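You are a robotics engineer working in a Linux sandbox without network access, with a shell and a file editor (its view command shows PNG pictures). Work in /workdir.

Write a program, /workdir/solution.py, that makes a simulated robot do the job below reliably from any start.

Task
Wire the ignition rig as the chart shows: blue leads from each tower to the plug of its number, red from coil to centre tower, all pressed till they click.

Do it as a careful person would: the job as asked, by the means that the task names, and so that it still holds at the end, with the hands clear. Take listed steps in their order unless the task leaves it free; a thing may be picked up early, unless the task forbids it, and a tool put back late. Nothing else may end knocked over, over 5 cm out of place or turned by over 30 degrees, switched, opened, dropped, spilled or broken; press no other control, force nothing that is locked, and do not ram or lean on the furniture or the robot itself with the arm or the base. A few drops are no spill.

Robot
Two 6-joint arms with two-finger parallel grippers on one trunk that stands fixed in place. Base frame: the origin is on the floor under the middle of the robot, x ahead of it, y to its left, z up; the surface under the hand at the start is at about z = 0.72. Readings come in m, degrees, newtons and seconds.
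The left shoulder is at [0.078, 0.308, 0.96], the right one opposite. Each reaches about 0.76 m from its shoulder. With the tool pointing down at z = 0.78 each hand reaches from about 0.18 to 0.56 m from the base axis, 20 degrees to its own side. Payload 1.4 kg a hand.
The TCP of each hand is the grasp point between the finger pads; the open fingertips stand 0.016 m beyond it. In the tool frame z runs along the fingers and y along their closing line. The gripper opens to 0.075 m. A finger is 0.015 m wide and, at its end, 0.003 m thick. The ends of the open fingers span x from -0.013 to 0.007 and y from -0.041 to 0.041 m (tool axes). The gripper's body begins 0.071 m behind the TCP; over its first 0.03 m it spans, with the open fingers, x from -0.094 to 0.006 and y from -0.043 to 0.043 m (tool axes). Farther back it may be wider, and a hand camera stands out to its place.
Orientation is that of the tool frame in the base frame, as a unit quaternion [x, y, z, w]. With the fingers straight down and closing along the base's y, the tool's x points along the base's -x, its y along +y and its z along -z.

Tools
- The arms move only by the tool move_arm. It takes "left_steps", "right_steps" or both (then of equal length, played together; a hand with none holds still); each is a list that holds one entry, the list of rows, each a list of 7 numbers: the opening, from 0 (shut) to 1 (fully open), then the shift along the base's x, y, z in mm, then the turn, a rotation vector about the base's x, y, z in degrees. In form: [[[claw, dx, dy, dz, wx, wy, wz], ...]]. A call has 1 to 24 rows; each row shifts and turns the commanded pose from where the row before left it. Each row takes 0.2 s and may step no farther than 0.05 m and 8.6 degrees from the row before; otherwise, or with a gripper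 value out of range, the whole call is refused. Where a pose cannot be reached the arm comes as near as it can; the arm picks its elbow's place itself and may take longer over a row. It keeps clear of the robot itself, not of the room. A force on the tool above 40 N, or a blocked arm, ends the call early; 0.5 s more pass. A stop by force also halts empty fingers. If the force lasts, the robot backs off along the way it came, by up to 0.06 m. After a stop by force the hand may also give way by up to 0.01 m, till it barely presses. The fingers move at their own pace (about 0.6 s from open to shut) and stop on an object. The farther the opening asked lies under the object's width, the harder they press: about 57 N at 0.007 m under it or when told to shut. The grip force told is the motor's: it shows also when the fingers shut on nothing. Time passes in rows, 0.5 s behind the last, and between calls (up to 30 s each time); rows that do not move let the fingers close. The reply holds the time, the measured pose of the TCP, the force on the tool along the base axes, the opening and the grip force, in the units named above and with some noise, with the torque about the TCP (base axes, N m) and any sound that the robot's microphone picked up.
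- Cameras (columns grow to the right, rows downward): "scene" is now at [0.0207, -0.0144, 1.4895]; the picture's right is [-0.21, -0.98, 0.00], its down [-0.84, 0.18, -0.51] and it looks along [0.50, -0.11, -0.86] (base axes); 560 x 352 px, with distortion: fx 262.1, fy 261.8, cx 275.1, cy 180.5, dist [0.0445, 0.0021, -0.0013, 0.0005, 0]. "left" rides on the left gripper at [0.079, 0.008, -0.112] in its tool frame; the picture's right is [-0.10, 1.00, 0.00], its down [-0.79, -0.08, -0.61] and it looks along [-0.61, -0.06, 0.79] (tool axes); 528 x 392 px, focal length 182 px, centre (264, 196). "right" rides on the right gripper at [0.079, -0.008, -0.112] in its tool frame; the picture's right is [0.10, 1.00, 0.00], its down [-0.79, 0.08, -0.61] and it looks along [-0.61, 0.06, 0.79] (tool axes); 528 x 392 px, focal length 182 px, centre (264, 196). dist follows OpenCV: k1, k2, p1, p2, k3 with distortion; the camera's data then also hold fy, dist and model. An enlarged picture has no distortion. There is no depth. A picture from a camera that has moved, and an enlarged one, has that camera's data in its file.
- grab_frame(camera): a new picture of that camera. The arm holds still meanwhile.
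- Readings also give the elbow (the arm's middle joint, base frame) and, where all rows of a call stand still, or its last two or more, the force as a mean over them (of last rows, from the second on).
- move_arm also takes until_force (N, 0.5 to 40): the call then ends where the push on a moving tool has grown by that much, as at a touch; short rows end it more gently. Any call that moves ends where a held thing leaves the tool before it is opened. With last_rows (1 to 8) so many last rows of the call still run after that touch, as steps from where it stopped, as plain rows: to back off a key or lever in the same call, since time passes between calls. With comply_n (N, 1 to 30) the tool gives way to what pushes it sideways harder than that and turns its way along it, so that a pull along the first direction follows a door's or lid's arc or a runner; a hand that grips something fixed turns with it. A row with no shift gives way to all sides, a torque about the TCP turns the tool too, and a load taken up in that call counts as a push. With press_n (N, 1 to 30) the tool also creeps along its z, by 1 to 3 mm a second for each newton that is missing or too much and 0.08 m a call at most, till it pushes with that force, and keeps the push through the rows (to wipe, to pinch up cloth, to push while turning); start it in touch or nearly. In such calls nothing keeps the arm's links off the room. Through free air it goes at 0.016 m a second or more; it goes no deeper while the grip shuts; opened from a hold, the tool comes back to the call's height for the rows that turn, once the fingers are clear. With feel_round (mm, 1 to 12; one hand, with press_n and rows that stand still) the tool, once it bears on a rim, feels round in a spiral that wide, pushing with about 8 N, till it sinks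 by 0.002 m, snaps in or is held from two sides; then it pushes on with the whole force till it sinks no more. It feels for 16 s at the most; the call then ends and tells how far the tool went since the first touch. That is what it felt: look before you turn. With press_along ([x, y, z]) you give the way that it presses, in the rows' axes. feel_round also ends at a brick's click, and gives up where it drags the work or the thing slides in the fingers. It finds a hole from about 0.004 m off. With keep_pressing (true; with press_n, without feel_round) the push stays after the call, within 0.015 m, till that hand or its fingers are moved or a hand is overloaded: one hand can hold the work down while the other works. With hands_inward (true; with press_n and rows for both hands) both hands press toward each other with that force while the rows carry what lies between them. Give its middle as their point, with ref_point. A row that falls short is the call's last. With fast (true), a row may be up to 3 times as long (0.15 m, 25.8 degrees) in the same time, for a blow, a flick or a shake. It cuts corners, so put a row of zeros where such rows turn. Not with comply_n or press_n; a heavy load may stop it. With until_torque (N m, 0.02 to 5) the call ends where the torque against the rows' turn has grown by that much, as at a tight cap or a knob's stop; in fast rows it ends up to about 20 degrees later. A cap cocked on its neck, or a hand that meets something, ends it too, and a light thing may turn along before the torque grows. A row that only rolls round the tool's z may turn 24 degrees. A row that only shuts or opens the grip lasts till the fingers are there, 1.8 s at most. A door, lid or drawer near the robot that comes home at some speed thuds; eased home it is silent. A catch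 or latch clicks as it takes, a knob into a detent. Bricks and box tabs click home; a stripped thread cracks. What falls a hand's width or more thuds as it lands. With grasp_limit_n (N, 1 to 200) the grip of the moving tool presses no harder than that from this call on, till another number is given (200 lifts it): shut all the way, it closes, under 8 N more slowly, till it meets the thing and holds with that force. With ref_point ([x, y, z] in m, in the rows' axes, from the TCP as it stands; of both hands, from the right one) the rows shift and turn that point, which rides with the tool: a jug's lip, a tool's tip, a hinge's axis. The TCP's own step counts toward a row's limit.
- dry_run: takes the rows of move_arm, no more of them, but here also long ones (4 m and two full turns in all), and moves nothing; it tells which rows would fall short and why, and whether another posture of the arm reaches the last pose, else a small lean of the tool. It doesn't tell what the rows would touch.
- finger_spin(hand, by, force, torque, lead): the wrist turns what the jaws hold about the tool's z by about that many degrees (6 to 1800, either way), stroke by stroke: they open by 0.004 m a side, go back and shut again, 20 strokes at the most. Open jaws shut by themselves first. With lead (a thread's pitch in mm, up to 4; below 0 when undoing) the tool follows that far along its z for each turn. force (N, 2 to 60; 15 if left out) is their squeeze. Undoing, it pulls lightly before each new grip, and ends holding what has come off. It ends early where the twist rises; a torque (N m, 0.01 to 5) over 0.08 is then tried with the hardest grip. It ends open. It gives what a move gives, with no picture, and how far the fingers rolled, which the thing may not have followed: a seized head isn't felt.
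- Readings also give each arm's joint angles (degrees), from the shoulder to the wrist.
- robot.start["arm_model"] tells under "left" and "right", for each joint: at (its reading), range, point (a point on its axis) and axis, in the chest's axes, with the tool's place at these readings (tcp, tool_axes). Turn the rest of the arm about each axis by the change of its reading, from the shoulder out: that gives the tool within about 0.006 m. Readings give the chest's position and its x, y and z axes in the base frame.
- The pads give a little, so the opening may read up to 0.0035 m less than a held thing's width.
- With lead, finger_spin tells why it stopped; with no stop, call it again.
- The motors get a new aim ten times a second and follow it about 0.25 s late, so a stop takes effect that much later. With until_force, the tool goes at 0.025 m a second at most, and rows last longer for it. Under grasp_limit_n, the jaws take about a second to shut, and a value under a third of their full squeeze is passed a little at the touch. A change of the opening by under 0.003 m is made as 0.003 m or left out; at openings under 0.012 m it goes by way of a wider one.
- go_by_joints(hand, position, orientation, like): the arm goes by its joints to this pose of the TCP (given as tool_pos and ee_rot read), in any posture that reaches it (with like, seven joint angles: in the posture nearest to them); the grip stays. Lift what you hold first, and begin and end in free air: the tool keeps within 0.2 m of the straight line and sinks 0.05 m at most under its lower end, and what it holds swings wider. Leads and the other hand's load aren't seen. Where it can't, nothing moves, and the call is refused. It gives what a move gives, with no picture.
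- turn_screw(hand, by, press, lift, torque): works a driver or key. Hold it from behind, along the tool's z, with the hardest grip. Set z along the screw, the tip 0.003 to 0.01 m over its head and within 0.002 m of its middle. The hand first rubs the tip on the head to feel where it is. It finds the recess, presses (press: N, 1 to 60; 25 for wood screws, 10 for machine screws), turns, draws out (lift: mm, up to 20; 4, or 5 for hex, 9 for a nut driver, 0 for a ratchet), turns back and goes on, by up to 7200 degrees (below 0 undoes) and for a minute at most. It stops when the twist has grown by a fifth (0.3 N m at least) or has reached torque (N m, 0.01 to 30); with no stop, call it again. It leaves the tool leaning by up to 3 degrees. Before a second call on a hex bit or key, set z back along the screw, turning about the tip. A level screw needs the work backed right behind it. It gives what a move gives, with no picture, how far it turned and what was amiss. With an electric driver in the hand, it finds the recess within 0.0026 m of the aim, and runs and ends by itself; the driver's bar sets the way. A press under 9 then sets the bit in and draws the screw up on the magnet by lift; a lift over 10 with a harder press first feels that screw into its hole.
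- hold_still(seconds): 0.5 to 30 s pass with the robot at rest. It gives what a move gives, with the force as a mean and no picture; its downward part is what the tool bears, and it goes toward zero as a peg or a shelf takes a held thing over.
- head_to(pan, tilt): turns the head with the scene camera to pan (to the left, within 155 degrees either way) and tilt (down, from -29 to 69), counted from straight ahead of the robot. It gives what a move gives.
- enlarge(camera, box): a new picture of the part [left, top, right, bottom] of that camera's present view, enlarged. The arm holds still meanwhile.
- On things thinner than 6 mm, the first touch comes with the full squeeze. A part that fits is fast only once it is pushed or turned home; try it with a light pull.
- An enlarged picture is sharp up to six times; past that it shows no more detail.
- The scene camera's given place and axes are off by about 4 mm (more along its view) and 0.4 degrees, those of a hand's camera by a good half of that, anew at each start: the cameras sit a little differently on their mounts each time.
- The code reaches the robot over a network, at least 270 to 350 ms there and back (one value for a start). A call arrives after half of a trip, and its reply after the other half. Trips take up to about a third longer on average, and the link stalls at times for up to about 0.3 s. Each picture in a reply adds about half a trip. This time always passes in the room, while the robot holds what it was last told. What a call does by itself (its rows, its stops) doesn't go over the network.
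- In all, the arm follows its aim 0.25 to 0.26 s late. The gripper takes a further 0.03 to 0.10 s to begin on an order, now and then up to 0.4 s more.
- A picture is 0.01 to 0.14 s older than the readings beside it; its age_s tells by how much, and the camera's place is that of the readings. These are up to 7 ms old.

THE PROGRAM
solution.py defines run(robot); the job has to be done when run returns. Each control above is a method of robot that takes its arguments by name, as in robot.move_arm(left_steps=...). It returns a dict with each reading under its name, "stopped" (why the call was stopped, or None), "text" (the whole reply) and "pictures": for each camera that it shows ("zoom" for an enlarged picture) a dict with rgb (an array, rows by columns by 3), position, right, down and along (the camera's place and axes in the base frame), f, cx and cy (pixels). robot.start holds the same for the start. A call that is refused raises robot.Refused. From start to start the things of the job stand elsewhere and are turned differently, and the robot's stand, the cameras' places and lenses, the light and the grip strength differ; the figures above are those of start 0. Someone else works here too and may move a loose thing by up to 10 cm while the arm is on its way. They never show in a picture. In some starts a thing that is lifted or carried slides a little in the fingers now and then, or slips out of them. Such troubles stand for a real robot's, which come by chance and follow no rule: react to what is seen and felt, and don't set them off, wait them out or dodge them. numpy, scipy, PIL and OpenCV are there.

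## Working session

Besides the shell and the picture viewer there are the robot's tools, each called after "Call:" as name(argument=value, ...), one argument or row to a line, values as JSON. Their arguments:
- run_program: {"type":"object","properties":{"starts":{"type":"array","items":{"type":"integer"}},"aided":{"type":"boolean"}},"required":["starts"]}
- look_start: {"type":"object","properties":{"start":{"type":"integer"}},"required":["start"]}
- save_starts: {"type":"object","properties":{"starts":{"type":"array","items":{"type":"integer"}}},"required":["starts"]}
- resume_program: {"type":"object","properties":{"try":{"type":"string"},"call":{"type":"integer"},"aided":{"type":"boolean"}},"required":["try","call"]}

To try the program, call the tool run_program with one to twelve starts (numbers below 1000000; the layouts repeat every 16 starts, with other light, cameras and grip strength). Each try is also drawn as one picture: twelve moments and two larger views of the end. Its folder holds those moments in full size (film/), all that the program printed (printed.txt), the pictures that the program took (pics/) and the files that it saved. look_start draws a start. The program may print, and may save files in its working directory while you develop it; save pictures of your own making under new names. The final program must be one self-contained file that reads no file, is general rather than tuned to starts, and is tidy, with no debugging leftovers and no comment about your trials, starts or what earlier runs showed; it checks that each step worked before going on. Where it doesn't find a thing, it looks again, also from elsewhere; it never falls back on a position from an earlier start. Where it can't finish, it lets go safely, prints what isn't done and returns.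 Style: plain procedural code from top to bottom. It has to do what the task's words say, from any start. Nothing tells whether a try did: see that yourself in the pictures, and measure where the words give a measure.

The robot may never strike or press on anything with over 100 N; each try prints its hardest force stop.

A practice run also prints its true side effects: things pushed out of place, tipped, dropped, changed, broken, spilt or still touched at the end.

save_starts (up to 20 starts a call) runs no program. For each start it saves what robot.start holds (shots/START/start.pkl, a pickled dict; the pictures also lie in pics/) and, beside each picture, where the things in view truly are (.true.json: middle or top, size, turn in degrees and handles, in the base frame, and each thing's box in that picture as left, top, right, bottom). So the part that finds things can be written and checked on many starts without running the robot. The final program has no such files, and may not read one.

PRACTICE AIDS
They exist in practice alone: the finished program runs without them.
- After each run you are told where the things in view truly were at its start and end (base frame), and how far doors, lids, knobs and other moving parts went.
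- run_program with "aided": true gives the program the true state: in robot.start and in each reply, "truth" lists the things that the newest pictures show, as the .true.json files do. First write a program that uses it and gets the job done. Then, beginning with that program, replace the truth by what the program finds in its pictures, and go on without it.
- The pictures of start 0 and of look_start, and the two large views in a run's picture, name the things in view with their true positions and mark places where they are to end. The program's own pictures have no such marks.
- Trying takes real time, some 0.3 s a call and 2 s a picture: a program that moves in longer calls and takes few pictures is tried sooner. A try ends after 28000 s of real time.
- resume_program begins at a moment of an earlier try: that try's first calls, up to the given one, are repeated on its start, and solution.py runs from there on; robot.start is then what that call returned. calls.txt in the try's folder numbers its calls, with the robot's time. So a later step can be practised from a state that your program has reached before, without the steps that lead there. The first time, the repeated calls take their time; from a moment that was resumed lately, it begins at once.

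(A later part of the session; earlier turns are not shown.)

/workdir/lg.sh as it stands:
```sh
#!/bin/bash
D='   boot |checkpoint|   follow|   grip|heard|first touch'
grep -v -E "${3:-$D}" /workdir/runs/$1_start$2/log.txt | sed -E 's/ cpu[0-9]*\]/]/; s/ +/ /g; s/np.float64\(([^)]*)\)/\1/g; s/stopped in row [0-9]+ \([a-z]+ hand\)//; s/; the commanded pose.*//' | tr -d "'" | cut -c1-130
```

View /workdir/v/a.png

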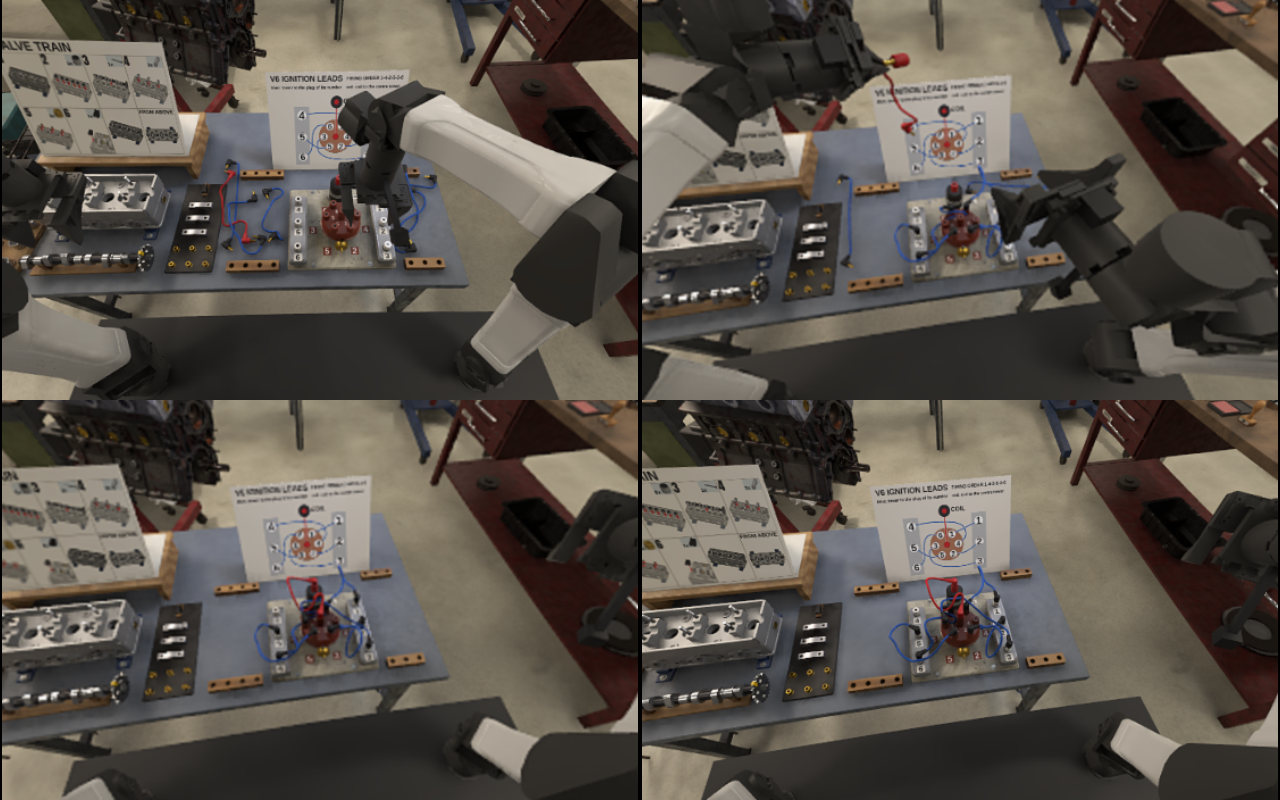

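```bash
cd /workdir; ./lg.sh 040 85 'checkpoint' | awk -F'[][ ]' '$2>=1587 && $2<=1740'; sed -n 1700,1720p runs/040_start85/calls.txt | cut -c1-220
```

```text
[1587 3162s] options [0.11 0.28] [(b, 0.0)]
[1587 3162s] pick left blue 0.0 [0.11 0.33 0.73]
[1600 3183s] JOB ((tower 3, plug 3), blue)
[1604 3206s] way 599 0.016
[1606 3216s] way 599 0.033
[1606 3216s] way 599 0.036
[1606 3216s] way 599 0.038
[1606 3216s] way 599 0.032
[1606 3216s] way 599 0.016
[1609 3241s] boot 0.30 0
[1609 3241s] boot 0.16 0
[1609 3241s] boot 0.15 0
[1609 3241s] boot 0.25 0
[1609 3241s] boot 0.11 0
[1609 3241s] boot 0.26 0
[1609 3241s] boot 0.14 0
[1609 3241s] boot 0.07 0
[1609 3241s] boot -0.09 0
[1609 3241s] scan [] [] 
[1610 3241s] in the way 0.0
[1610 3241s] take cost inf
[1610 3241s] way 114 0.001
[1614 3260s] way 183 0.003
[1616 3267s] way 165 0.002
[1619 3272s] boot 0.84 20
[1619 3272s] boot 0.12 0
[1619 3272s] boot 0.11 0
[1619 3272s] boot 0.15 0
[1619 3272s] boot 0.11 0
[1619 3272s] boot 0.68 4
[1619 3272s] boot 0.10 0
[1619 3272s] boot 0.24 0
[1619 3272s] scan [(0.84, 114)] [120] 
[1620 3272s] in the way 0.0
[1620 3272s] take cost 5.3 False [180. 0.]
[1624 3284s] follow [0.84 0.85] [-1.8 -2. 2.8] [-2. 1. -1.]
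[1626 3284s] follow [0.85 0.81] [ 0.3 -0.2 1.1] [-0. 0. 1.]
[1629 3288s] follow [0.87 0.7 ] [-0.4 -0.1 -1.4] [-1. -0. -3.]
[1635 3296s] closed 0.0106
[1636 3296s] grip right [0.61] [-2.8 0.1 0.3] [-2. 6. -1.]
[1636 3296s] plan cost 4.6
[1637 3299s] hand over True cost 0.2 [-0.08 0.01 0.1 ] [0.02 0.03 0.09] -0.03
[1639 3302s] way 599 0.042
[1642 3318s] take None
[1642 3318s] regrip right False cost 3.3 [-178. -2. -10.] [-30. 10.] [-0.9 -0.4 -0.2]
[1647 3334s] follow [0.52 0.67] [ 4.8 5.8 -3.8] [4. 2. 7.]
[1649 3334s] follow [0.52 0.69] [1. 0.9 0.9] [-0. 1. -1.]
[1654 3340s] follow [0.51 0.65] [-0.7 0. -0.1] [ 0. 0. -0.]
[1657 3345s] closed 0.0
[1662 3354s] grip right [0.61 0.62] [ 0.9 -0.1 3.2] [ 2. -2. 4.]
[1662 3354s] regripped [179. -4. 7.] 0.0102
[1662 3354s] regrip right False cost 2.9 [179. -4. 7.] [-30. 20.] [-0.9 -0.4 -0.2]
[1666 3364s] follow [0.68 0.54] [ 2.7 4.3 -8.9] [-1. -3. -5.]
[1668 3364s] follow [0.61 0.54] [-0.4 -0.6 -2.3] [-0. 0. -1.]
[1672 3370s] follow [0.69 0.54] [0.8 1. 2.2] [-0. -0. -3.]
[1674 3370s] follow [0.69 0.53] [0.5 0.5 0.6] [0. 0. 1.]
[1678 3378s] closed 0.0
[1683 3386s] grip right [0.54 0.58] [ 2.3 -0.2 0.7] [-1. -3. -0.]
[1683 3386s] regripped [-179. 4. -2.] 0.0102
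[1683 3386s] regrip right False cost 2.6 [-179. 4. -2.] [-30. 10.] [-0.9 -0.4 -0.2]
[1687 3395s] follow [0.61 0.63] [ 2.8 6.5 -11. ] [ 1. 2. -2.]
[1689 3395s] follow [0.62 0.59] [-0.3 -0.3 -0.6] [ 0. -1. -0.]
[1693 3401s] follow [0.53 0.58] [-0.6 -1.2 1.6] [ 0. 2. -2.]
[1695 3401s] follow [0.52 0.57] [0.6 0.8 1.3] [0. 1. 1.]
[1700 3410s] closed 0.0
[1705 3418s] grip right [0.53 0.68] [-1.9 1.7 -0.5] [ 3. 2. -1.]
[1705 3418s] regripped [177. -3. 5.] 0.0102
[1705 3418s] lay down right [ 0.07 -0.2 0.8 ] 12.0 19.0 0.034
[1709 3434s] come away right
[1712 3451s] way 127 0.002
[1713 3458s] {heard: thud, thud, thud}
[1714 3462s] way 599 0.022
[1714 3462s] way 599 0.026
[1714 3462s] way 599 0.024
[1714 3462s] way 599 0.025
[1714 3462s] way 599 0.026
[1714 3462s] way 599 0.025
[1715 3462s] clings 1 [0. 0. 0. 0. 0. 0. 0. 0. 0. 0. 0. 0. 0. 0. 0. 0. 0. 0. 0. 0. 0. 0. 0. 0. 0. 0. 0. 0. 0. 0. 0. 0. 0. 0. 0. 0.
[1727 3521s] options [ 0.14 -0.26] [(b, -0.7)]
[1727 3521s] pick right blue -0.7 [ 0.16 -0.2 0.73]
[1738 3542s] JOB ((tower 3, plug 3), blue)
1700 3410.0 s move_arm
1701 3411.2 s move_arm
1702 3413.1 s move_arm
1703 3418.5 s move_arm
1704 3418.8 s enlarge
1705 3419.3 s enlarge
1706 3424.7 s move_arm
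1707 3427.3 s move_arm
1708 3433.0 s move_arm
1709 3434.0 s move_arm
1710 3435.9 s move_arm
1711 3437.5 s move_arm
1712 3450.6 s move_arm
1713 3457.7 s move_arm
1714 3461.7 s move_arm
1715 3488.0 s enlarge
1716 3501.4 s move_arm
1717 3503.3 s move_arm
1718 3503.6 s enlarge
1719 3504.2 s enlarge
1720 3509.4 s move_arm
```

```bash
cd /workdir; cat src/p3_move.py; cat src/p9_swing.py
```

```text
# ---------------------------------------------------------------- moving

USUAL_REST = np.radians([-40.0, -20.0, 100.0, 60.0, 90.0, 0.0])


def take_readings(reply):
    S.last = reply
    S.read = {hand: pose(Rotation.from_quat(reply[hand + "_ee_rot"]).as_matrix(), reply[hand + "_tool_pos"]) for hand in SIDE}


def call(name, **arguments):
    reply = getattr(S.robot, name)(**arguments)
    if "time_s" in reply:
        take_readings(reply)
    S.clicks += "snap" in str(reply.get("heard"))
    S.pops += "pop" in str(reply.get("heard"))
    return reply


def read_pose(hand):
    return S.read[hand]


def joints(hand):
    """The true joint angles of an arm."""
    q = read_joints(hand, read_pose(hand))
    return q + joint_error(hand, gravity_load(hand, q), S.calibration)


def tool(hand):
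    """The true pose of a hand's tool."""
    return forward(hand, joints(hand))


def opening(hand):
    return S.last[hand + "_opening"]


def as_read(hand, q):
    """The tool's pose as the robot reads it at the true joint angles q."""
    return forward(hand, q - joint_error(hand, gravity_load(hand, q - S.calibration[OFFSETS[hand]]), S.calibration))


def play(paths, origin=None, **options):
    """Send each hand through its list of poses (as read), one to a row. Gives the reason for a stop, or None.

    The rows start from the measured pose, or from origin where the robot is known to aim elsewhere.
    """
    length = max(len(path) for path in paths.values())
    steps = {}
    for hand, path in paths.items():
        poses = np.array([read_pose(hand) if origin is None else origin] + list(path) + [path[-1]] * (length - len(path)))
        shifts = np.diff(poses[:, :3, 3], axis=0) * 1000
        turns = np.degrees(rotvec(poses[1:, :3, :3] @ np.swapaxes(poses[:-1, :3, :3], -1, -2)))
        claw = np.full((length, 1), np.clip(S.claw[hand] / FULL_OPENING, 0, 1))
        steps[hand + "_steps"] = np.hstack([claw, shifts, turns])
    parts = 1 + np.max([np.maximum(norm(rows[:, 1:4]) / 45, norm(rows[:, 4:]) / 8) for rows in steps.values()], 0).astype(int)
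    for key, rows in steps.items():
        steps[key] = np.repeat(np.c_[rows[:, 0], rows[:, 1:] / parts[:, None]], parts, 0).round(4).tolist()
    for first in range(0, parts.sum(), 24):
        reply = call("move_arm", **{key: [rows[first:first + 24]] for key, rows in steps.items()}, **options)
        if reply["stopped"]:
            return reply["stopped"]
    return None


def stay(hand, rows=1, **options):
    return play({hand: [read_pose(hand)] * rows}, **options)


def wait(seconds):
    call("hold_still", seconds=max(0.5, seconds))


def set_grip(hand, width, **options):
    S.claw[hand] = width
    stay(hand, **options)


def eased(count):
    """Fractions of a way for so many rows, slow at both ends."""
    t = np.arange(1, count + 1) / count
    return 0.4 * t + 0.6 * t * t * (3 - 2 * t)


def between(A, B, fractions):
    """Poses on the straight way from A to B."""
    t = np.asarray(fractions)[:, None]
    return pose(rotation(t * rotvec(B[:3, :3] @ A[:3, :3].T)) @ A[:3, :3], A[:3, 3] + t * (B[:3, 3] - A[:3, 3]))


def glide(goals, speed=0.1, **options):
    """Move the tools in straight lines to true poses."""
    ways = {hand: (read_pose(hand), as_read(hand, joints_for(hand, T))) for hand, T in goals.items()}
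    if any(np.isnan(B).any() for _, B in ways.values()):
        return "out of reach"
    count = max(max(norm(B[:3, 3] - A[:3, 3]) / (0.2 * speed), norm(rotvec(B[:3, :3] @ A[:3, :3].T)) / min(0.1, 1.2 * speed))
                for A, B in ways.values())
    return play({hand: between(A, B, eased(int(count) + 1)) for hand, (A, B) in ways.items()}, **options)


def settle(hand, T, point=np.zeros(3), tolerance=0.001, tries=4):
    """Correct the aim until a point of the tool has come to rest where the true pose T has it."""
    goal = as_read(hand, joints_for(hand, T))
    if np.isnan(goal).any():
        return False
    for attempt in range(tries + 1):
        now = read_pose(hand)
        shift, twist = carry(goal, point) - carry(now, point), rotvec(goal[:3, :3] @ now[:3, :3].T)
        if norm(shift) < tolerance and norm(twist) < 0.035:
            return True
        if attempt == tries or norm(shift) > 0.03 or norm(twist) > 0.25:
            return False
        R = rotation(0.5 * twist) @ now[:3, :3]
        if play({hand: [pose(R, carry(now, point) + 0.7 * shift - R @ point)]}):
            return False


def reach_for(hand, q, places, point=np.zeros(3)):
    """The joint angles q with shoulder and elbow changed so that a point of the tool comes to the places."""
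    q = q.copy()
    for _ in range(4):
        p = carry(forward(hand, q[:, None] + 1e-4 * np.eye(4, 6) * [1, 1, 1, 0, 0, 0]), point)
        J = (p[:, :3] - p[:, 3:]) / 1e-4
        q[:, :3] += np.linalg.solve(J @ np.swapaxes(J, 1, 2) + 1e-4 * np.eye(3), J @ (places - p[:, 3])[..., None])[..., 0]
    return q


def way_points(way, step, straight):
    """Configurations of both arms (rows of 2 x 6 angles) on a way through the given ones."""
    pieces = [np.linspace(a, b, int(np.abs(b - a).max() / step) + 2) for a, b in zip(way, way[1:])]
    for piece in pieces if straight else []:
        for k, hand in enumerate(SIDE):
            piece[:, k] = reach_for(hand, piece[:, k], np.linspace(*forward(hand, piece[[0, -1], k])[:, :3, 3], len(piece)))
    return np.concatenate([pieces[0][:1]] + [piece[1:] for piece in pieces])


def strand_gap(hand, q, width):
    """Gap between an arm and the cables that are already plugged."""
    if not len(S.strands):
        return np.ones(q.shape[:-1])
    centres, radii = arm_balls(hand, q, width)
    return (cKDTree(S.strands).query(centres, distance_upper_bound=0.12)[0].clip(max=1) - radii).min(-1)


def way_lack(way, moving, extra):
    """How much room a way of both arms lacks, beyond what its two ends lack."""
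    q = way_points(way, 0.07, extra is not None)
    width = {hand: max(opening(hand), S.claw[hand]) for hand in SIDE}
    gaps = [2.2 * (arms_gap("left", q[:, 0], width["left"], q[:, 1], width["right"]) - 0.03)]
    for k, hand in enumerate(SIDE):
        if hand in moving:
            gaps.append(room_gaps(hand, q[:, k], width[hand]).min(-1) - 0.035)
            gaps.append(strand_gap(hand, q[:, k], width[hand]) - 0.02)
            gaps.append(0.4 * np.minimum(joint_room(hand, q[:, k]), q[:, k, 2] - 0.3) - 0.012)
    if extra:
        gaps += list(extra(dict(zip(SIDE, (q[:, 0], q[:, 1])))))
    gaps, gone = np.array(gaps), np.r_[0, np.cumsum(np.abs(np.diff(q, axis=0)).max((1, 2)))]
    allowed = np.minimum(0, np.minimum(gaps[:, :1] + 0.05 * gone, gaps[:, -1:] + 0.05 * (gone[-1] - gone)))
    lack = np.maximum(allowed - gaps - 0.004, 0)
    return lack.max() + lack.sum(0).mean()


def find_way(start, end, moving, extra):
    """The least lack of room on a way from start to end, and the configurations of both arms on that way."""
    free = np.array([[hand in moving] for hand in SIDE])
    best = trial = (way_lack([start, end], moving, extra), [start, end])
    for attempt in range(600):
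        if best[0] <= 0.00002 * max(attempt - 50, 0):
            break
        phase = attempt % 150
        if phase < 35 or len(trial[1]) == 2:
            spread = 0.1 + 0.014 * min(phase, 35)
            vias = [start + (t + S.random.normal(0, spread / 3, (2, 1))) * (end - start) - [0, spread, spread / 2, 0, 0, 0]
                    + S.random.normal(0, spread, (2, 6)) for t in ((0.5,) if attempt < 14 else (0.25, 0.75))]
        else:
            vias = [q + S.random.normal(0, S.random.uniform(0.05, 0.35), (2, 6)) * (S.random.random((2, 6)) < 0.4) for q in trial[1][1:-1]]
        way = [start] + [np.where(free, np.clip(q, JOINT_LOW + 0.1, JOINT_HIGH - 0.1), start) for q in vias] + [end]
        lack = way_lack(way, moving, extra)
        if lack < trial[0] or phase == 0:
            trial = (lack, way)
        best = min(best, trial, key=lambda found: found[0])
    for _ in range(25 * (len(best[1]) > 2)):  # shorten the detour
        way = np.array(best[1])
        way[1:-1] += S.random.uniform(0, 0.3, (1, 2, 6)) * (np.linspace(start, end, len(way)) - way)[1:-1]
        best = min((way_lack(way, moving, extra), way), best, key=lambda found: found[0])
    say('   way', attempt, round(best[0], 3)) if attempt > 60 else 0
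    return best


def travel(goals, speed=0.2, extra=None, most_lack=0.02, **options):
    """Move to true joint angles on a way that keeps clear of things, and back again if something bars it.

    With a load, extra(q) gives its gaps, and the TCPs go in straight pieces.
    """
    start = np.array([joints(hand) for hand in SIDE])
    end = np.array([goals.get(hand, start[k]) for k, hand in enumerate(SIDE)])
    before, after = (arms_gap("left", left, S.claw["left"], right, S.claw["right"]) for left, right in (start, end))
    lack, way = find_way(start, end, goals, extra) if after >= min(before, 0.003) else (np.inf, None)
    say('   goal refused', before, after) if way is None else 0
    if lack > most_lack:
        S.trail = (np.array([start, start]), list(goals))
        return False
    S.trail = (way_points(way, 0.005, extra is not None), list(goals))
    if run_along(*S.trail, min(speed, 0.07) if lack > 0.004 else speed, **options):
        return all(norm(joints(hand) - q) < 0.3 for hand, q in goals.items())
    S.stops += 1
    retrace()
    return False


def run_along(q, hands, speed, **options):
    """Move the hands through densely spaced configurations. Gives whether they got to the end."""
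    poses = {hand: as_read(hand, q[:, k]) for k, hand in enumerate(SIDE) if hand in hands}
    cost = np.max([np.maximum(norm(np.diff(T[:, :3, 3], axis=0)) / (0.2 * min(speed, 0.17)),
                              norm(rotvec(T[1:, :3, :3] @ np.swapaxes(T[:-1, :3, :3], -1, -2))) / min(0.1, 0.8 * speed))
                   for T in poses.values()], 0)
    cost = np.r_[0, np.cumsum(cost)]
    rows = np.minimum(np.searchsorted(cost, eased(int(cost[-1]) + 2) * cost[-1] - 1e-9), len(q) - 1)
    return not play({hand: T[rows] for hand, T in poses.items()}, **options)


def retrace():
    """Go back along the last way, which frees whatever was caught on it."""
    q, hands = S.trail
    reached = norm(q - [joints(hand) for hand in SIDE]).sum(1).argmin()
    say('retrace', reached, len(q))
    return run_along(q[max(reached, 1)::-1], hands, 0.1)


def draw_to(hand, goal, speed, **options):
    """Bring a hand to about a place, as straight as the arm allows."""
    now = joints(hand)
    q = now + S.random.normal(0, 0.4, (300, 6)) * [0, 0, 0, 1, 0.5, 0.5] - (goal - tool(hand)[:3, 3])[2] * np.array([0, 1.2, 0.3, 0, 0, 0])
    q = reach_for(hand, q, goal + S.random.normal(0, 0.025, (300, 3)))
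    cost = (10 * norm(forward(hand, q)[:, :3, 3] - goal) + 0.3 * norm(q - now)
            + 20 * np.maximum(0.15 - np.minimum(joint_room(hand, q), q[:, 2] - 0.35), 0)
            + 50 * np.maximum(0.04 - room_gaps(hand, q, 0.0).min(-1), 0))
    return travel({hand: q[cost.argmin()]}, speed, lambda q: (), **options)


def choose_rests():
    """For each arm a high posture that leaves the scene camera a free view of the bench."""
    bench = carry(rig_pose(), [[x, y, 0.73] for x in (-0.14, 0.05, 0.3) for y in np.arange(-0.33, 0.4, 0.06)])
    for hand in SIDE:
        q = np.clip(USUAL_REST + S.random.normal(0, 0.3, (400, 6)) * [1.3, 0.6, 1, 1, 0.5, 0], JOINT_LOW + 0.15, JOINT_HIGH - 0.15)
        q = q[(room_gaps(hand, q, FULL_OPENING).min(-1) > 0.045) & (q[:, 1] > -0.65)]
        centres, radii = arm_balls(hand, q, FULL_OPENING)
        gap = sight_gap(camera_now("scene")[:3, 3], bench, centres[:, None], radii).min(-1)
        S.rest[hand] = q[(np.minimum(gap, 0.02) - 0.02 * norm(q - USUAL_REST)).argmax()]


def rest(*hands):
    """Bring hands to their rests; one that finds no way there first rises as far as it can."""
    for hand in hands:
        for most_lack in (0.012, 0.02, 0.03):
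            if norm(joints(hand) - S.rest[hand]) < 0.1 or travel({hand: S.rest[hand]}, most_lack=most_lack):
                break
            say('no rest', hand, most_lack)
            draw_to(hand, tool(hand)[:3, 3] + 0.12 * UP, 0.07)


def begin(robot):
    S.robot = robot
    take_readings(robot.start)
    S.random = np.random.default_rng(0)
    S.calibration = np.zeros(len(CALIBRATION_SPREAD))
    S.calibration[0] = 0.5
    S.covariance = np.diag(CALIBRATION_SPREAD ** 2)
    S.claw = {hand: FULL_OPENING for hand in SIDE}
    S.rest = {hand: USUAL_REST for hand in SIDE}
    S.hand_view = make_view("left", robot.start["pictures"]["left"])
    S.chart = (0.23, 0.0, 0.0, 0.3)
    S.plugged = {}
    S.held = {}
    S.plans = {}
    S.clicks = S.pops = S.stops = S.tangles = 0
    S.missed, S.unclicked = [], []
    S.strands = S.loose = S.seen_before = S.in_the_way = np.zeros((0, 3))


# ---------------------------------------------------------------- changing an awkward grip
# The free hand pinches the boot's pin and turns the boot about its tail between the other hand's opened fingers.

PINCHES = np.array([pose(turn(2, around) @ turn(1, -np.pi / 2 - along) @ turn(2, flip), [0, 0, 0.0235]) @ pose(np.eye(3), [0.002, 0, -0.01])
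                    for around in np.radians(np.arange(-75, 76, 25)) for along in np.radians([-15, 10, 35, 60]) for flip in (0, np.pi)])


def turning_grip(hand, new, fraction):
    """The grip some way from the present one to a new one, a little deeper and farther from the barrel."""
    old = S.held[hand][:3, :3].T
    R = rotation(np.asarray(fraction)[..., None] * rotvec(new[..., :3, :3] @ old.T)) @ old
    return pose(R, GRIP_POINT - [0.0035, 0, 0]) @ pose(np.eye(3), 0.007 * UP) @ inverse(PAD)


def posture_costs(hand, T):
    """Joint angles for the tool's poses, and what it costs that they are near their ends."""
    q = joints_for(hand, T)
    room = np.minimum(joint_room(hand, q), np.nan_to_num(q[..., 2]) - 0.35)
    return np.nan_to_num(q), 30 * np.maximum(0.25 - room, 0) ** 2 + 99 * (room < 0.07)


def meeting_costs(hand, T, pinching, cable):
    """How near the arms come to their end stops, each other, the bench and a cable, and how they hide the boot between them."""
    poses, q, cost, gaps = {hand: T, OTHER[hand]: pinching}, {}, 0, []
    for arm in SIDE:
        q[arm], awkward = posture_costs(arm, poses[arm])
        body = body_balls(arm, q[arm])
        gaps += [room_gaps(arm, q[arm], PINCH_OPENING).min(1) - 0.01, strand_gap(arm, q[arm], PINCH_OPENING), sight_gap(*cable, *body)]
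        sight = sight_gap((poses[OTHER[arm]] @ mount(OTHER[arm]))[:, :3, 3], T[:, :3, 3], *body)
        cost = cost + awkward + 100 * np.clip(0.015 - sight, 0, 0.02)
    gap = np.min(gaps + [arms_gap("left", q["left"], PINCH_OPENING, q["right"], PINCH_OPENING, 0.009)], 0)
    return cost + 200 * np.maximum(0.018 - gap, 0) + 99 * (gap < 0.006)


def turning_places(hand, anchor):
    """Random poses of a hand that leave the cable of its boot nearly straight, the two ends of that cable, and the costs."""
    count = 20000
    if anchor is None:
        near, cost = holding_places(hand, count, 0.0, [0.05, 0.07, 0.02])
        far, cost = near - 0.2 * UP, cost + 10 * off_table(near) + 12 * np.maximum(1.22 - near[:, 2], 0)
    else:
        far, span = np.tile(carry(anchor, TAIL_END - [0.03, 0, 0]), (count, 1)), S.random.uniform(0.14, 0.195, (count, 1))
        near = far + span * unit(UP + S.random.normal(0, 0.6, (count, 3)))
        cost = 20 * (0.195 - span[:, 0]) + 30 * np.maximum(0.93 - near[:, 2], 0)
    axis = unit(unit(near - far) + S.random.normal(0, 0.7, (count, 3)))
    B = frame(np.cross(axis, S.random.normal(size=(count, 3))), axis, near) @ pose(np.eye(3), [0.03, 0, 0] - TAIL_END)
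    T = B @ inverse(S.held[hand])
    q, awkward = posture_costs(hand, T)
    cost = cost + awkward + 1.5 * (1 - dot(axis, unit(near - far))) + 0.2 * norm(q - joints(hand))
    index = np.argsort(cost + S.random.uniform(0, 1.5, count))[:1500]
    return T[index], np.array([near[index], far[index]]), cost[index]


def choose_turn(hand, anchor, grip_cost):
    """The cheapest way to change a grip: its cost, where the hand holds the boot, the pinch and the new grip."""
    helper, pinches = OTHER[hand], S.held[hand] @ PINCHES
    T, cable, cost = turning_places(hand, anchor)
    cost = cost[:, None] + 0.5 * posture_costs(helper, backed(T[:, None] @ pinches, STAND_OFF))[1]
    t, p = cheapest(cost + posture_costs(helper, T[:, None] @ pinches)[1], 3000, 4.0)
    cost, start = cost[t, p], meeting_costs(hand, T[t], T[t] @ pinches[p], cable[:, t])
    k, = cheapest(cost + start, 400, 2.0)
    T, cable, p, cost = T[t[k]], cable[:, t[k]], p[k], cost[k]
    start = np.maximum(start[k], meeting_costs(hand, T, backed(T @ pinches[p], STAND_OFF), cable))
    grip_cost = grip_cost + 0.3 * norm(rotvec(GRIPS[:, :3, :3] @ S.held[hand][:3, :3]))
    awkward = posture_costs(helper, T[:, None] @ inverse(GRIPS) @ PINCHES[p, None])[1]
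    k, g = cheapest((cost + start)[:, None] + grip_cost + awkward, 1200, 4.0)
    on_the_way = [meeting_costs(hand, T[k], T[k] @ inverse(turning_grip(hand, GRIPS[g], fraction)) @ PINCHES[p[k]], cable[:, k])
                  for fraction in (0.25, 0.5, 0.75, 1.0)]
    cost = cost[k] + grip_cost[g] + np.max([start[k]] + on_the_way, 0)
    i = cost.argmin()
    return SimpleNamespace(cost=cost[i], pose=T[k[i]], pinch=PINCHES[p[k[i]]], index=g[i], cable=cable[:, k[i]])


def regrip(hand, plan, anchor):
    """Change a hand's grip on its boot with the help of the free hand; anchor is the lead's other boot if that is plugged."""
    helper, turning = OTHER[hand], choose_turn(hand, anchor, grip_costs(plan, hand, 2 * REGRIP_COST))
    say('regrip', hand, anchor is not None, 'cost %.1f' % turning.cost, np.degrees(rotvec(S.held[hand][:3, :3].T)).round(), np.degrees([LEANS[turning.index], TILTS[turning.index]]).round(), turning.pinch[:3, 2].round(1))
    needs = hanging(hand) if anchor is None else carrying(plan)
    if turning.cost > 50 or not carry_to(hand, joints_for(hand, turning.pose), needs) or strained():
        return
    S.claw[helper], B = PINCH_OPENING, tool(hand) @ S.held[hand]
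    if not travel({helper: joints_for(helper, backed(B @ turning.pinch, STAND_OFF))}, 0.15,
                  lambda q: [sight_gap(*turning.cable, *arm_balls(helper, q[helper], PINCH_OPENING)) - 0.06]):
        return
    B = close_in(helper, plan.colour, B, turning.pinch, 0.004)
    for _ in range(2):
        if B is not None and opening(helper) > 0.008:  # the fingertips have met the barrel
            set_grip(helper, PINCH_OPENING)
            glide({helper: shifted(backed(tool(helper), 0.002), 0.002 * B[:3, 2])}, 0.04)
            set_grip(helper, 0.0)
            say('closed', opening(helper))
    if B is not None and 0.003 < opening(helper) < 0.008:
        pinch, grips = inverse(B) @ tool(helper), turning_grip(hand, GRIPS[turning.index], np.r_[0, eased(22)])
        path = as_read(helper, joints_for(helper, B @ inverse(S.held.pop(hand)) @ inverse(grips) @ pinch))
        set_grip(hand, PINCH_OPENING)
        stopped = play({helper: path[np.cumsum(np.isnan(path).any((1, 2))) == 0]}) if not np.isnan(path[0]).any() else "out of reach"
        say('   turned', stopped, opening(helper), F(helper).round())
        B = tool(helper) @ inverse(pinch)
        grip = GRIPS[norm(rotvec(inverse(B @ GRIPS)[:, :3, :3] @ tool(hand)[:3, :3])).argmin()]
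        B = shut_on_tail(hand, plan.colour, B, grip) if opening(helper) > 0.003 else None
        if B is not None and not holds_boot(hand):
            let_go(hand, TAKE_OPENING, 0.04)
            B = close_in(hand, plan.colour, tool(helper) @ inverse(pinch), grip, 0.005)
        if B is None or not holds_boot(hand):
            let_go(hand, TAKE_OPENING, STAND_OFF)
            rest(hand)
            put_down(helper, anchor)
            return
        S.held[hand] = inverse(tool(hand)) @ B
    let_go(helper, PINCH_OPENING, STAND_OFF)
    travel({helper: S.rest[helper]}, extra=lambda q: [sight_gap(*turning.cable, *arm_balls(helper, q[helper], PINCH_OPENING)) - 0.06])
    measure_grip(hand, plan.colour, 0.003)
    say('regripped', np.degrees(rotvec(S.held[hand][:3, :3].T)).round(), opening(hand))


def put_down(hand, anchor):
    """Let go of a lead that is plugged at its other end, or else lay it on the table."""
    if anchor is None:
        lay_down(hand)
    else:
        come_away(hand)
```

```bash
cd /workdir; cat t125.py; cat lib.py | head -70; ls runs/040_start85 | grep -E "_(16[0-9][0-9]|17[0-3][0-9])" | tr '\n' ' '; cat src/dev_tail.py
```

```text
# hand keeps in a call range with the fitted boot: run:start:from:to[:step]
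from lib import *
ims=[];lab=[]
for a in sys.argv[1:]:
    r,s,lo,hi,*st=a.split(':')
    fs=[f for f in sorted(glob.glob(f'runs/{r}_start{s}/keep_*_hand.pkl')+glob.glob(f'runs/{r}_start{s}/keep_*_pin.pkl')) if int(lo)<=int(f.split('keep_')[1][:4])<=int(hi)][::int(st[0]) if st else 1]
    for f in fs:
        th=kept(f); views=th[0] if isinstance(th[0],list) else [th[0]]
        for v in views[:int(os.environ.get('N',2))]:
            ims.append(draw_boot(v,th[1],half=float(os.environ.get('H',0.04)),size=260)); lab.append(s+':'+f.split('keep_')[1][:4]+v.camera[0])
sheet(ims,6,labels=lab)
import pickle,glob,json,sys,time,os
for _f in sorted(glob.glob('/workdir/src/p[1-9]_*.py')): exec(compile(open(_f).read(),_f,'exec'))
np.set_printoptions(precision=4,suppress=True,linewidth=200)
def state(path):
    d,more=pickle.load(open(glob.glob('/workdir/runs/'+path+'*.pkl')[0],'rb')); take_readings(d['last']); vars(S).update(d); return more
def pic(f,cam):
    f=glob.glob('/workdir/runs/'+f+'*.png')[0]
    c=json.load(open(f[:-4]+'.json')); c['rgb']=cv2.imread(f)[...,::-1].copy(); return make_view(cam,c)
def draw_boot(view,T,k=2,half=0.04,size=400,im=None):
    pts,nr,sh=boot_outline(unit(T[:3,3]-view.T[:3,3])@T[:3,:3])
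    c=project(view,T[:3,3]); k=size/(2*half*view.f/depth(view,T[:3,3]))
    M=np.array([[k,0,size/2-k*c[0]],[0,k,size/2-k*c[1]]])
    im=cv2.warpAffine(view.rgb,M,(size,size),flags=cv2.INTER_CUBIC)
    im=(255*(im/255.)**0.7).astype(np.uint8)
    for p,cl in zip(project(view,carry(T,pts[sh])),OUTLINE_COLOUR[sh]):
        u=M@np.r_[p,1]; cv2.circle(im,(int(u[0]*8),int(u[1]*8)),9,[(0,255,0),(255,0,255),(255,255,0)][cl],-1,cv2.LINE_AA,3)
    return im
def sheet(ims,cols,out='/workdir/v/a.png',labels=None):
    h=max(i.shape[0] for i in ims); w=max(i.shape[1] for i in ims); rows=-(-len(ims)//cols)
    M=np.zeros((rows*h,cols*w,3),np.uint8)
    for n,i in enumerate(ims):
        i=i.copy()
        if labels: cv2.putText(i,str(labels[n]),(3,14),0,0.45,(255,255,0),1,cv2.LINE_AA)
        M[n//cols*h:n//cols*h+i.shape[0],n%cols*w:n%cols*w+i.shape[1]]=i
    cv2.imwrite(out,M[...,::-1])
PAL=[(255,255,0),(0,255,0),(255,0,255),(0,255,255),(255,128,0),(255,255,255),(128,255,128),(255,128,128),(0,0,0)]
def draw_lines(view,lines):
    im=view.rgb.copy()
    for n,l in enumerate(lines):
        u=project(view,l); cv2.polylines(im,[(u*8).astype(np.int32)],False,PAL[n%9],1,cv2.LINE_AA,3)
        for e in (0,-1): cv2.circle(im,tuple(u[e].astype(int)),3,PAL[n%9],1)
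        cv2.putText(im,'%d'%(len(l)*6-6),tuple(u[len(u)//2].astype(int)+3),0,0.4,PAL[n%9],1,cv2.LINE_AA)
    return im
def F(h): return np.array(S.last[h+"_force"])
def kept(f):
    things,st=pickle.load(open(f,'rb')); take_readings(st['last']); vars(S).update(st); return things
def keep(*a): pass
def say(*a):
    if os.environ.get("SAY"): print(*a)
ck_1600.pkl ck_1642.pkl ck_1662.pkl ck_1683.pkl ck_1705.pkl ck_1717.pkl ck_1738.pkl keep_1609_air.pkl keep_1610_way.pkl keep_1619_air.pkl keep_1620_way.pkl keep_1624_hand.pkl keep_1626_hand.pkl keep_1629_hand.pkl keep_1636_hand.pkl keep_1647_hand.pkl keep_1649_hand.pkl keep_1654_hand.pkl keep_1662_hand.pkl keep_1666_hand.pkl keep_1668_hand.pkl keep_1672_hand.pkl keep_1674_hand.pkl keep_1683_hand.pkl keep_1687_hand.pkl keep_1689_hand.pkl keep_1693_hand.pkl keep_1695_hand.pkl keep_1705_hand.pkl keep_1715_cling.pkl keep_1718_patch.pkl keep_1727_pick.pkl 
# ================= development only
import pickle, os, time, sys, glob
np.set_printoptions(precision=4, suppress=True, linewidth=200)
_call = call
LIMIT = 1e9
class Enough(Exception): pass
DEV = SimpleNamespace(n=0, log=[], t0=time.process_time())
def call(name, **arguments):
    if S.last['time_s'] > LIMIT: say('TIME'); raise Enough()
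    r = _call(name, **arguments); DEV.n += 1
    if r.get('stopped'): say('STOP', r['stopped'].split('hand)')[-1][:70])
    known = ('left', 'right', 'time_s', 'chest', 'head', 'stopped', 'text', 'pictures', 'truth')
    extra = {a: b for a, b in r.items() if not a.startswith(known + ('stops so',)) and 'times' not in a and a != 'taken'}
    if extra: say(str(extra)[:200])
    if r.get('stopped') and 'blocked' in r['stopped']: keep('blocked')
    return r
def say(*a):
    import re
    t = re.sub(r'np\.\w+\(([^)]*)\)', r'\1', ' '.join(str(x) for x in a)).replace("'", '')
    print('[%d %.0fs cpu%.0f]' % (DEV.n, S.last['time_s'], time.process_time() - DEV.t0), t, flush=True, file=open('log.txt', 'a'))
def checkpoint(tag='', **more):
    d = {k: v for k, v in vars(S).items() if k != 'robot'}; d['last'] = {a: b for a, b in S.last.items() if a != 'pictures'}
    pickle.dump((d, more), open('ck_%04d%s.pkl' % (DEV.n, tag), 'wb')); say('checkpoint', tag)
def restore(robot, path):
    d, more = pickle.load(open(glob.glob('/workdir/runs/' + path + '*.pkl')[0], 'rb')); vars(S).update(d); S.robot = robot
    DEV.n = int(path.split('ck_')[1][:4])
    return more
def savelog(): pickle.dump(DEV.log, open('log.pkl', 'wb'))
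def auto(robot):
    for f in sorted(glob.glob('/workdir/runs/*/ck_*.pkl'), reverse=True):
        d, more = pickle.load(open(f, 'rb'))
        if abs(d['last']['time_s'] - robot.start['time_s']) < 3 and all(np.allclose(d['last'][h + '_tool_pos'], robot.start[h + '_tool_pos'], atol=6e-4) for h in SIDE):
            S.pops = S.stops = S.tangles = 0; S.plans = {}; S.unclicked = []; S.seen_before = S.in_the_way = np.zeros((0, 3)); vars(S).update(d); S.robot = robot; take_readings(robot.start); DEV.n = int(f.split('ck_')[1][:4]); print('restored', f)
            return more
    raise RuntimeError('no checkpoint')
def keep(tag, *things):
    def strip(x):
        if isinstance(x, (list, tuple)): return type(x)(strip(y) for y in x)
        if isinstance(x, SimpleNamespace): return SimpleNamespace(**{k: v for k, v in vars(x).items() if k != 'colours'})
        return x
    st = {k: v for k, v in vars(S).items() if k not in ('robot', 'scene', 'hand_view', 'plans')}; st['last'] = {a: b for a, b in S.last.items() if a != 'pictures'}
    pickle.dump((strip(things), st), open('keep_%04d_%s.pkl' % (DEV.n, tag), 'wb'))
def F(h): return np.array(S.last.get(h + '_mean force', S.last[h + '_force']))
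def guarded(f, default=None):
    def g(*a):
        import traceback
        try: return f(*a)
        except Enough: raise
        except Exception:
            say('CRASH', traceback.format_exc()[-900:]); raise
    return g
wire, clear_sockets, next_job, press_loose, drag_aside = guarded(wire), guarded(clear_sockets), guarded(next_job), guarded(press_loose), drag_aside
_run = run
def run(robot):
    try:
        if robot.start['time_s'] > 1:
            more = auto(robot)
            wire(more['names'], colour_at(more['names'][0]))
            if not ONE: clear_sockets(); wire_all()
            rest(*SIDE)
        else: _run(robot)
    except Enough: pass
    print('plugged', len(S.plugged), 'time', int(S.last['time_s']), 'calls', DEV.n)
ONE = False
```

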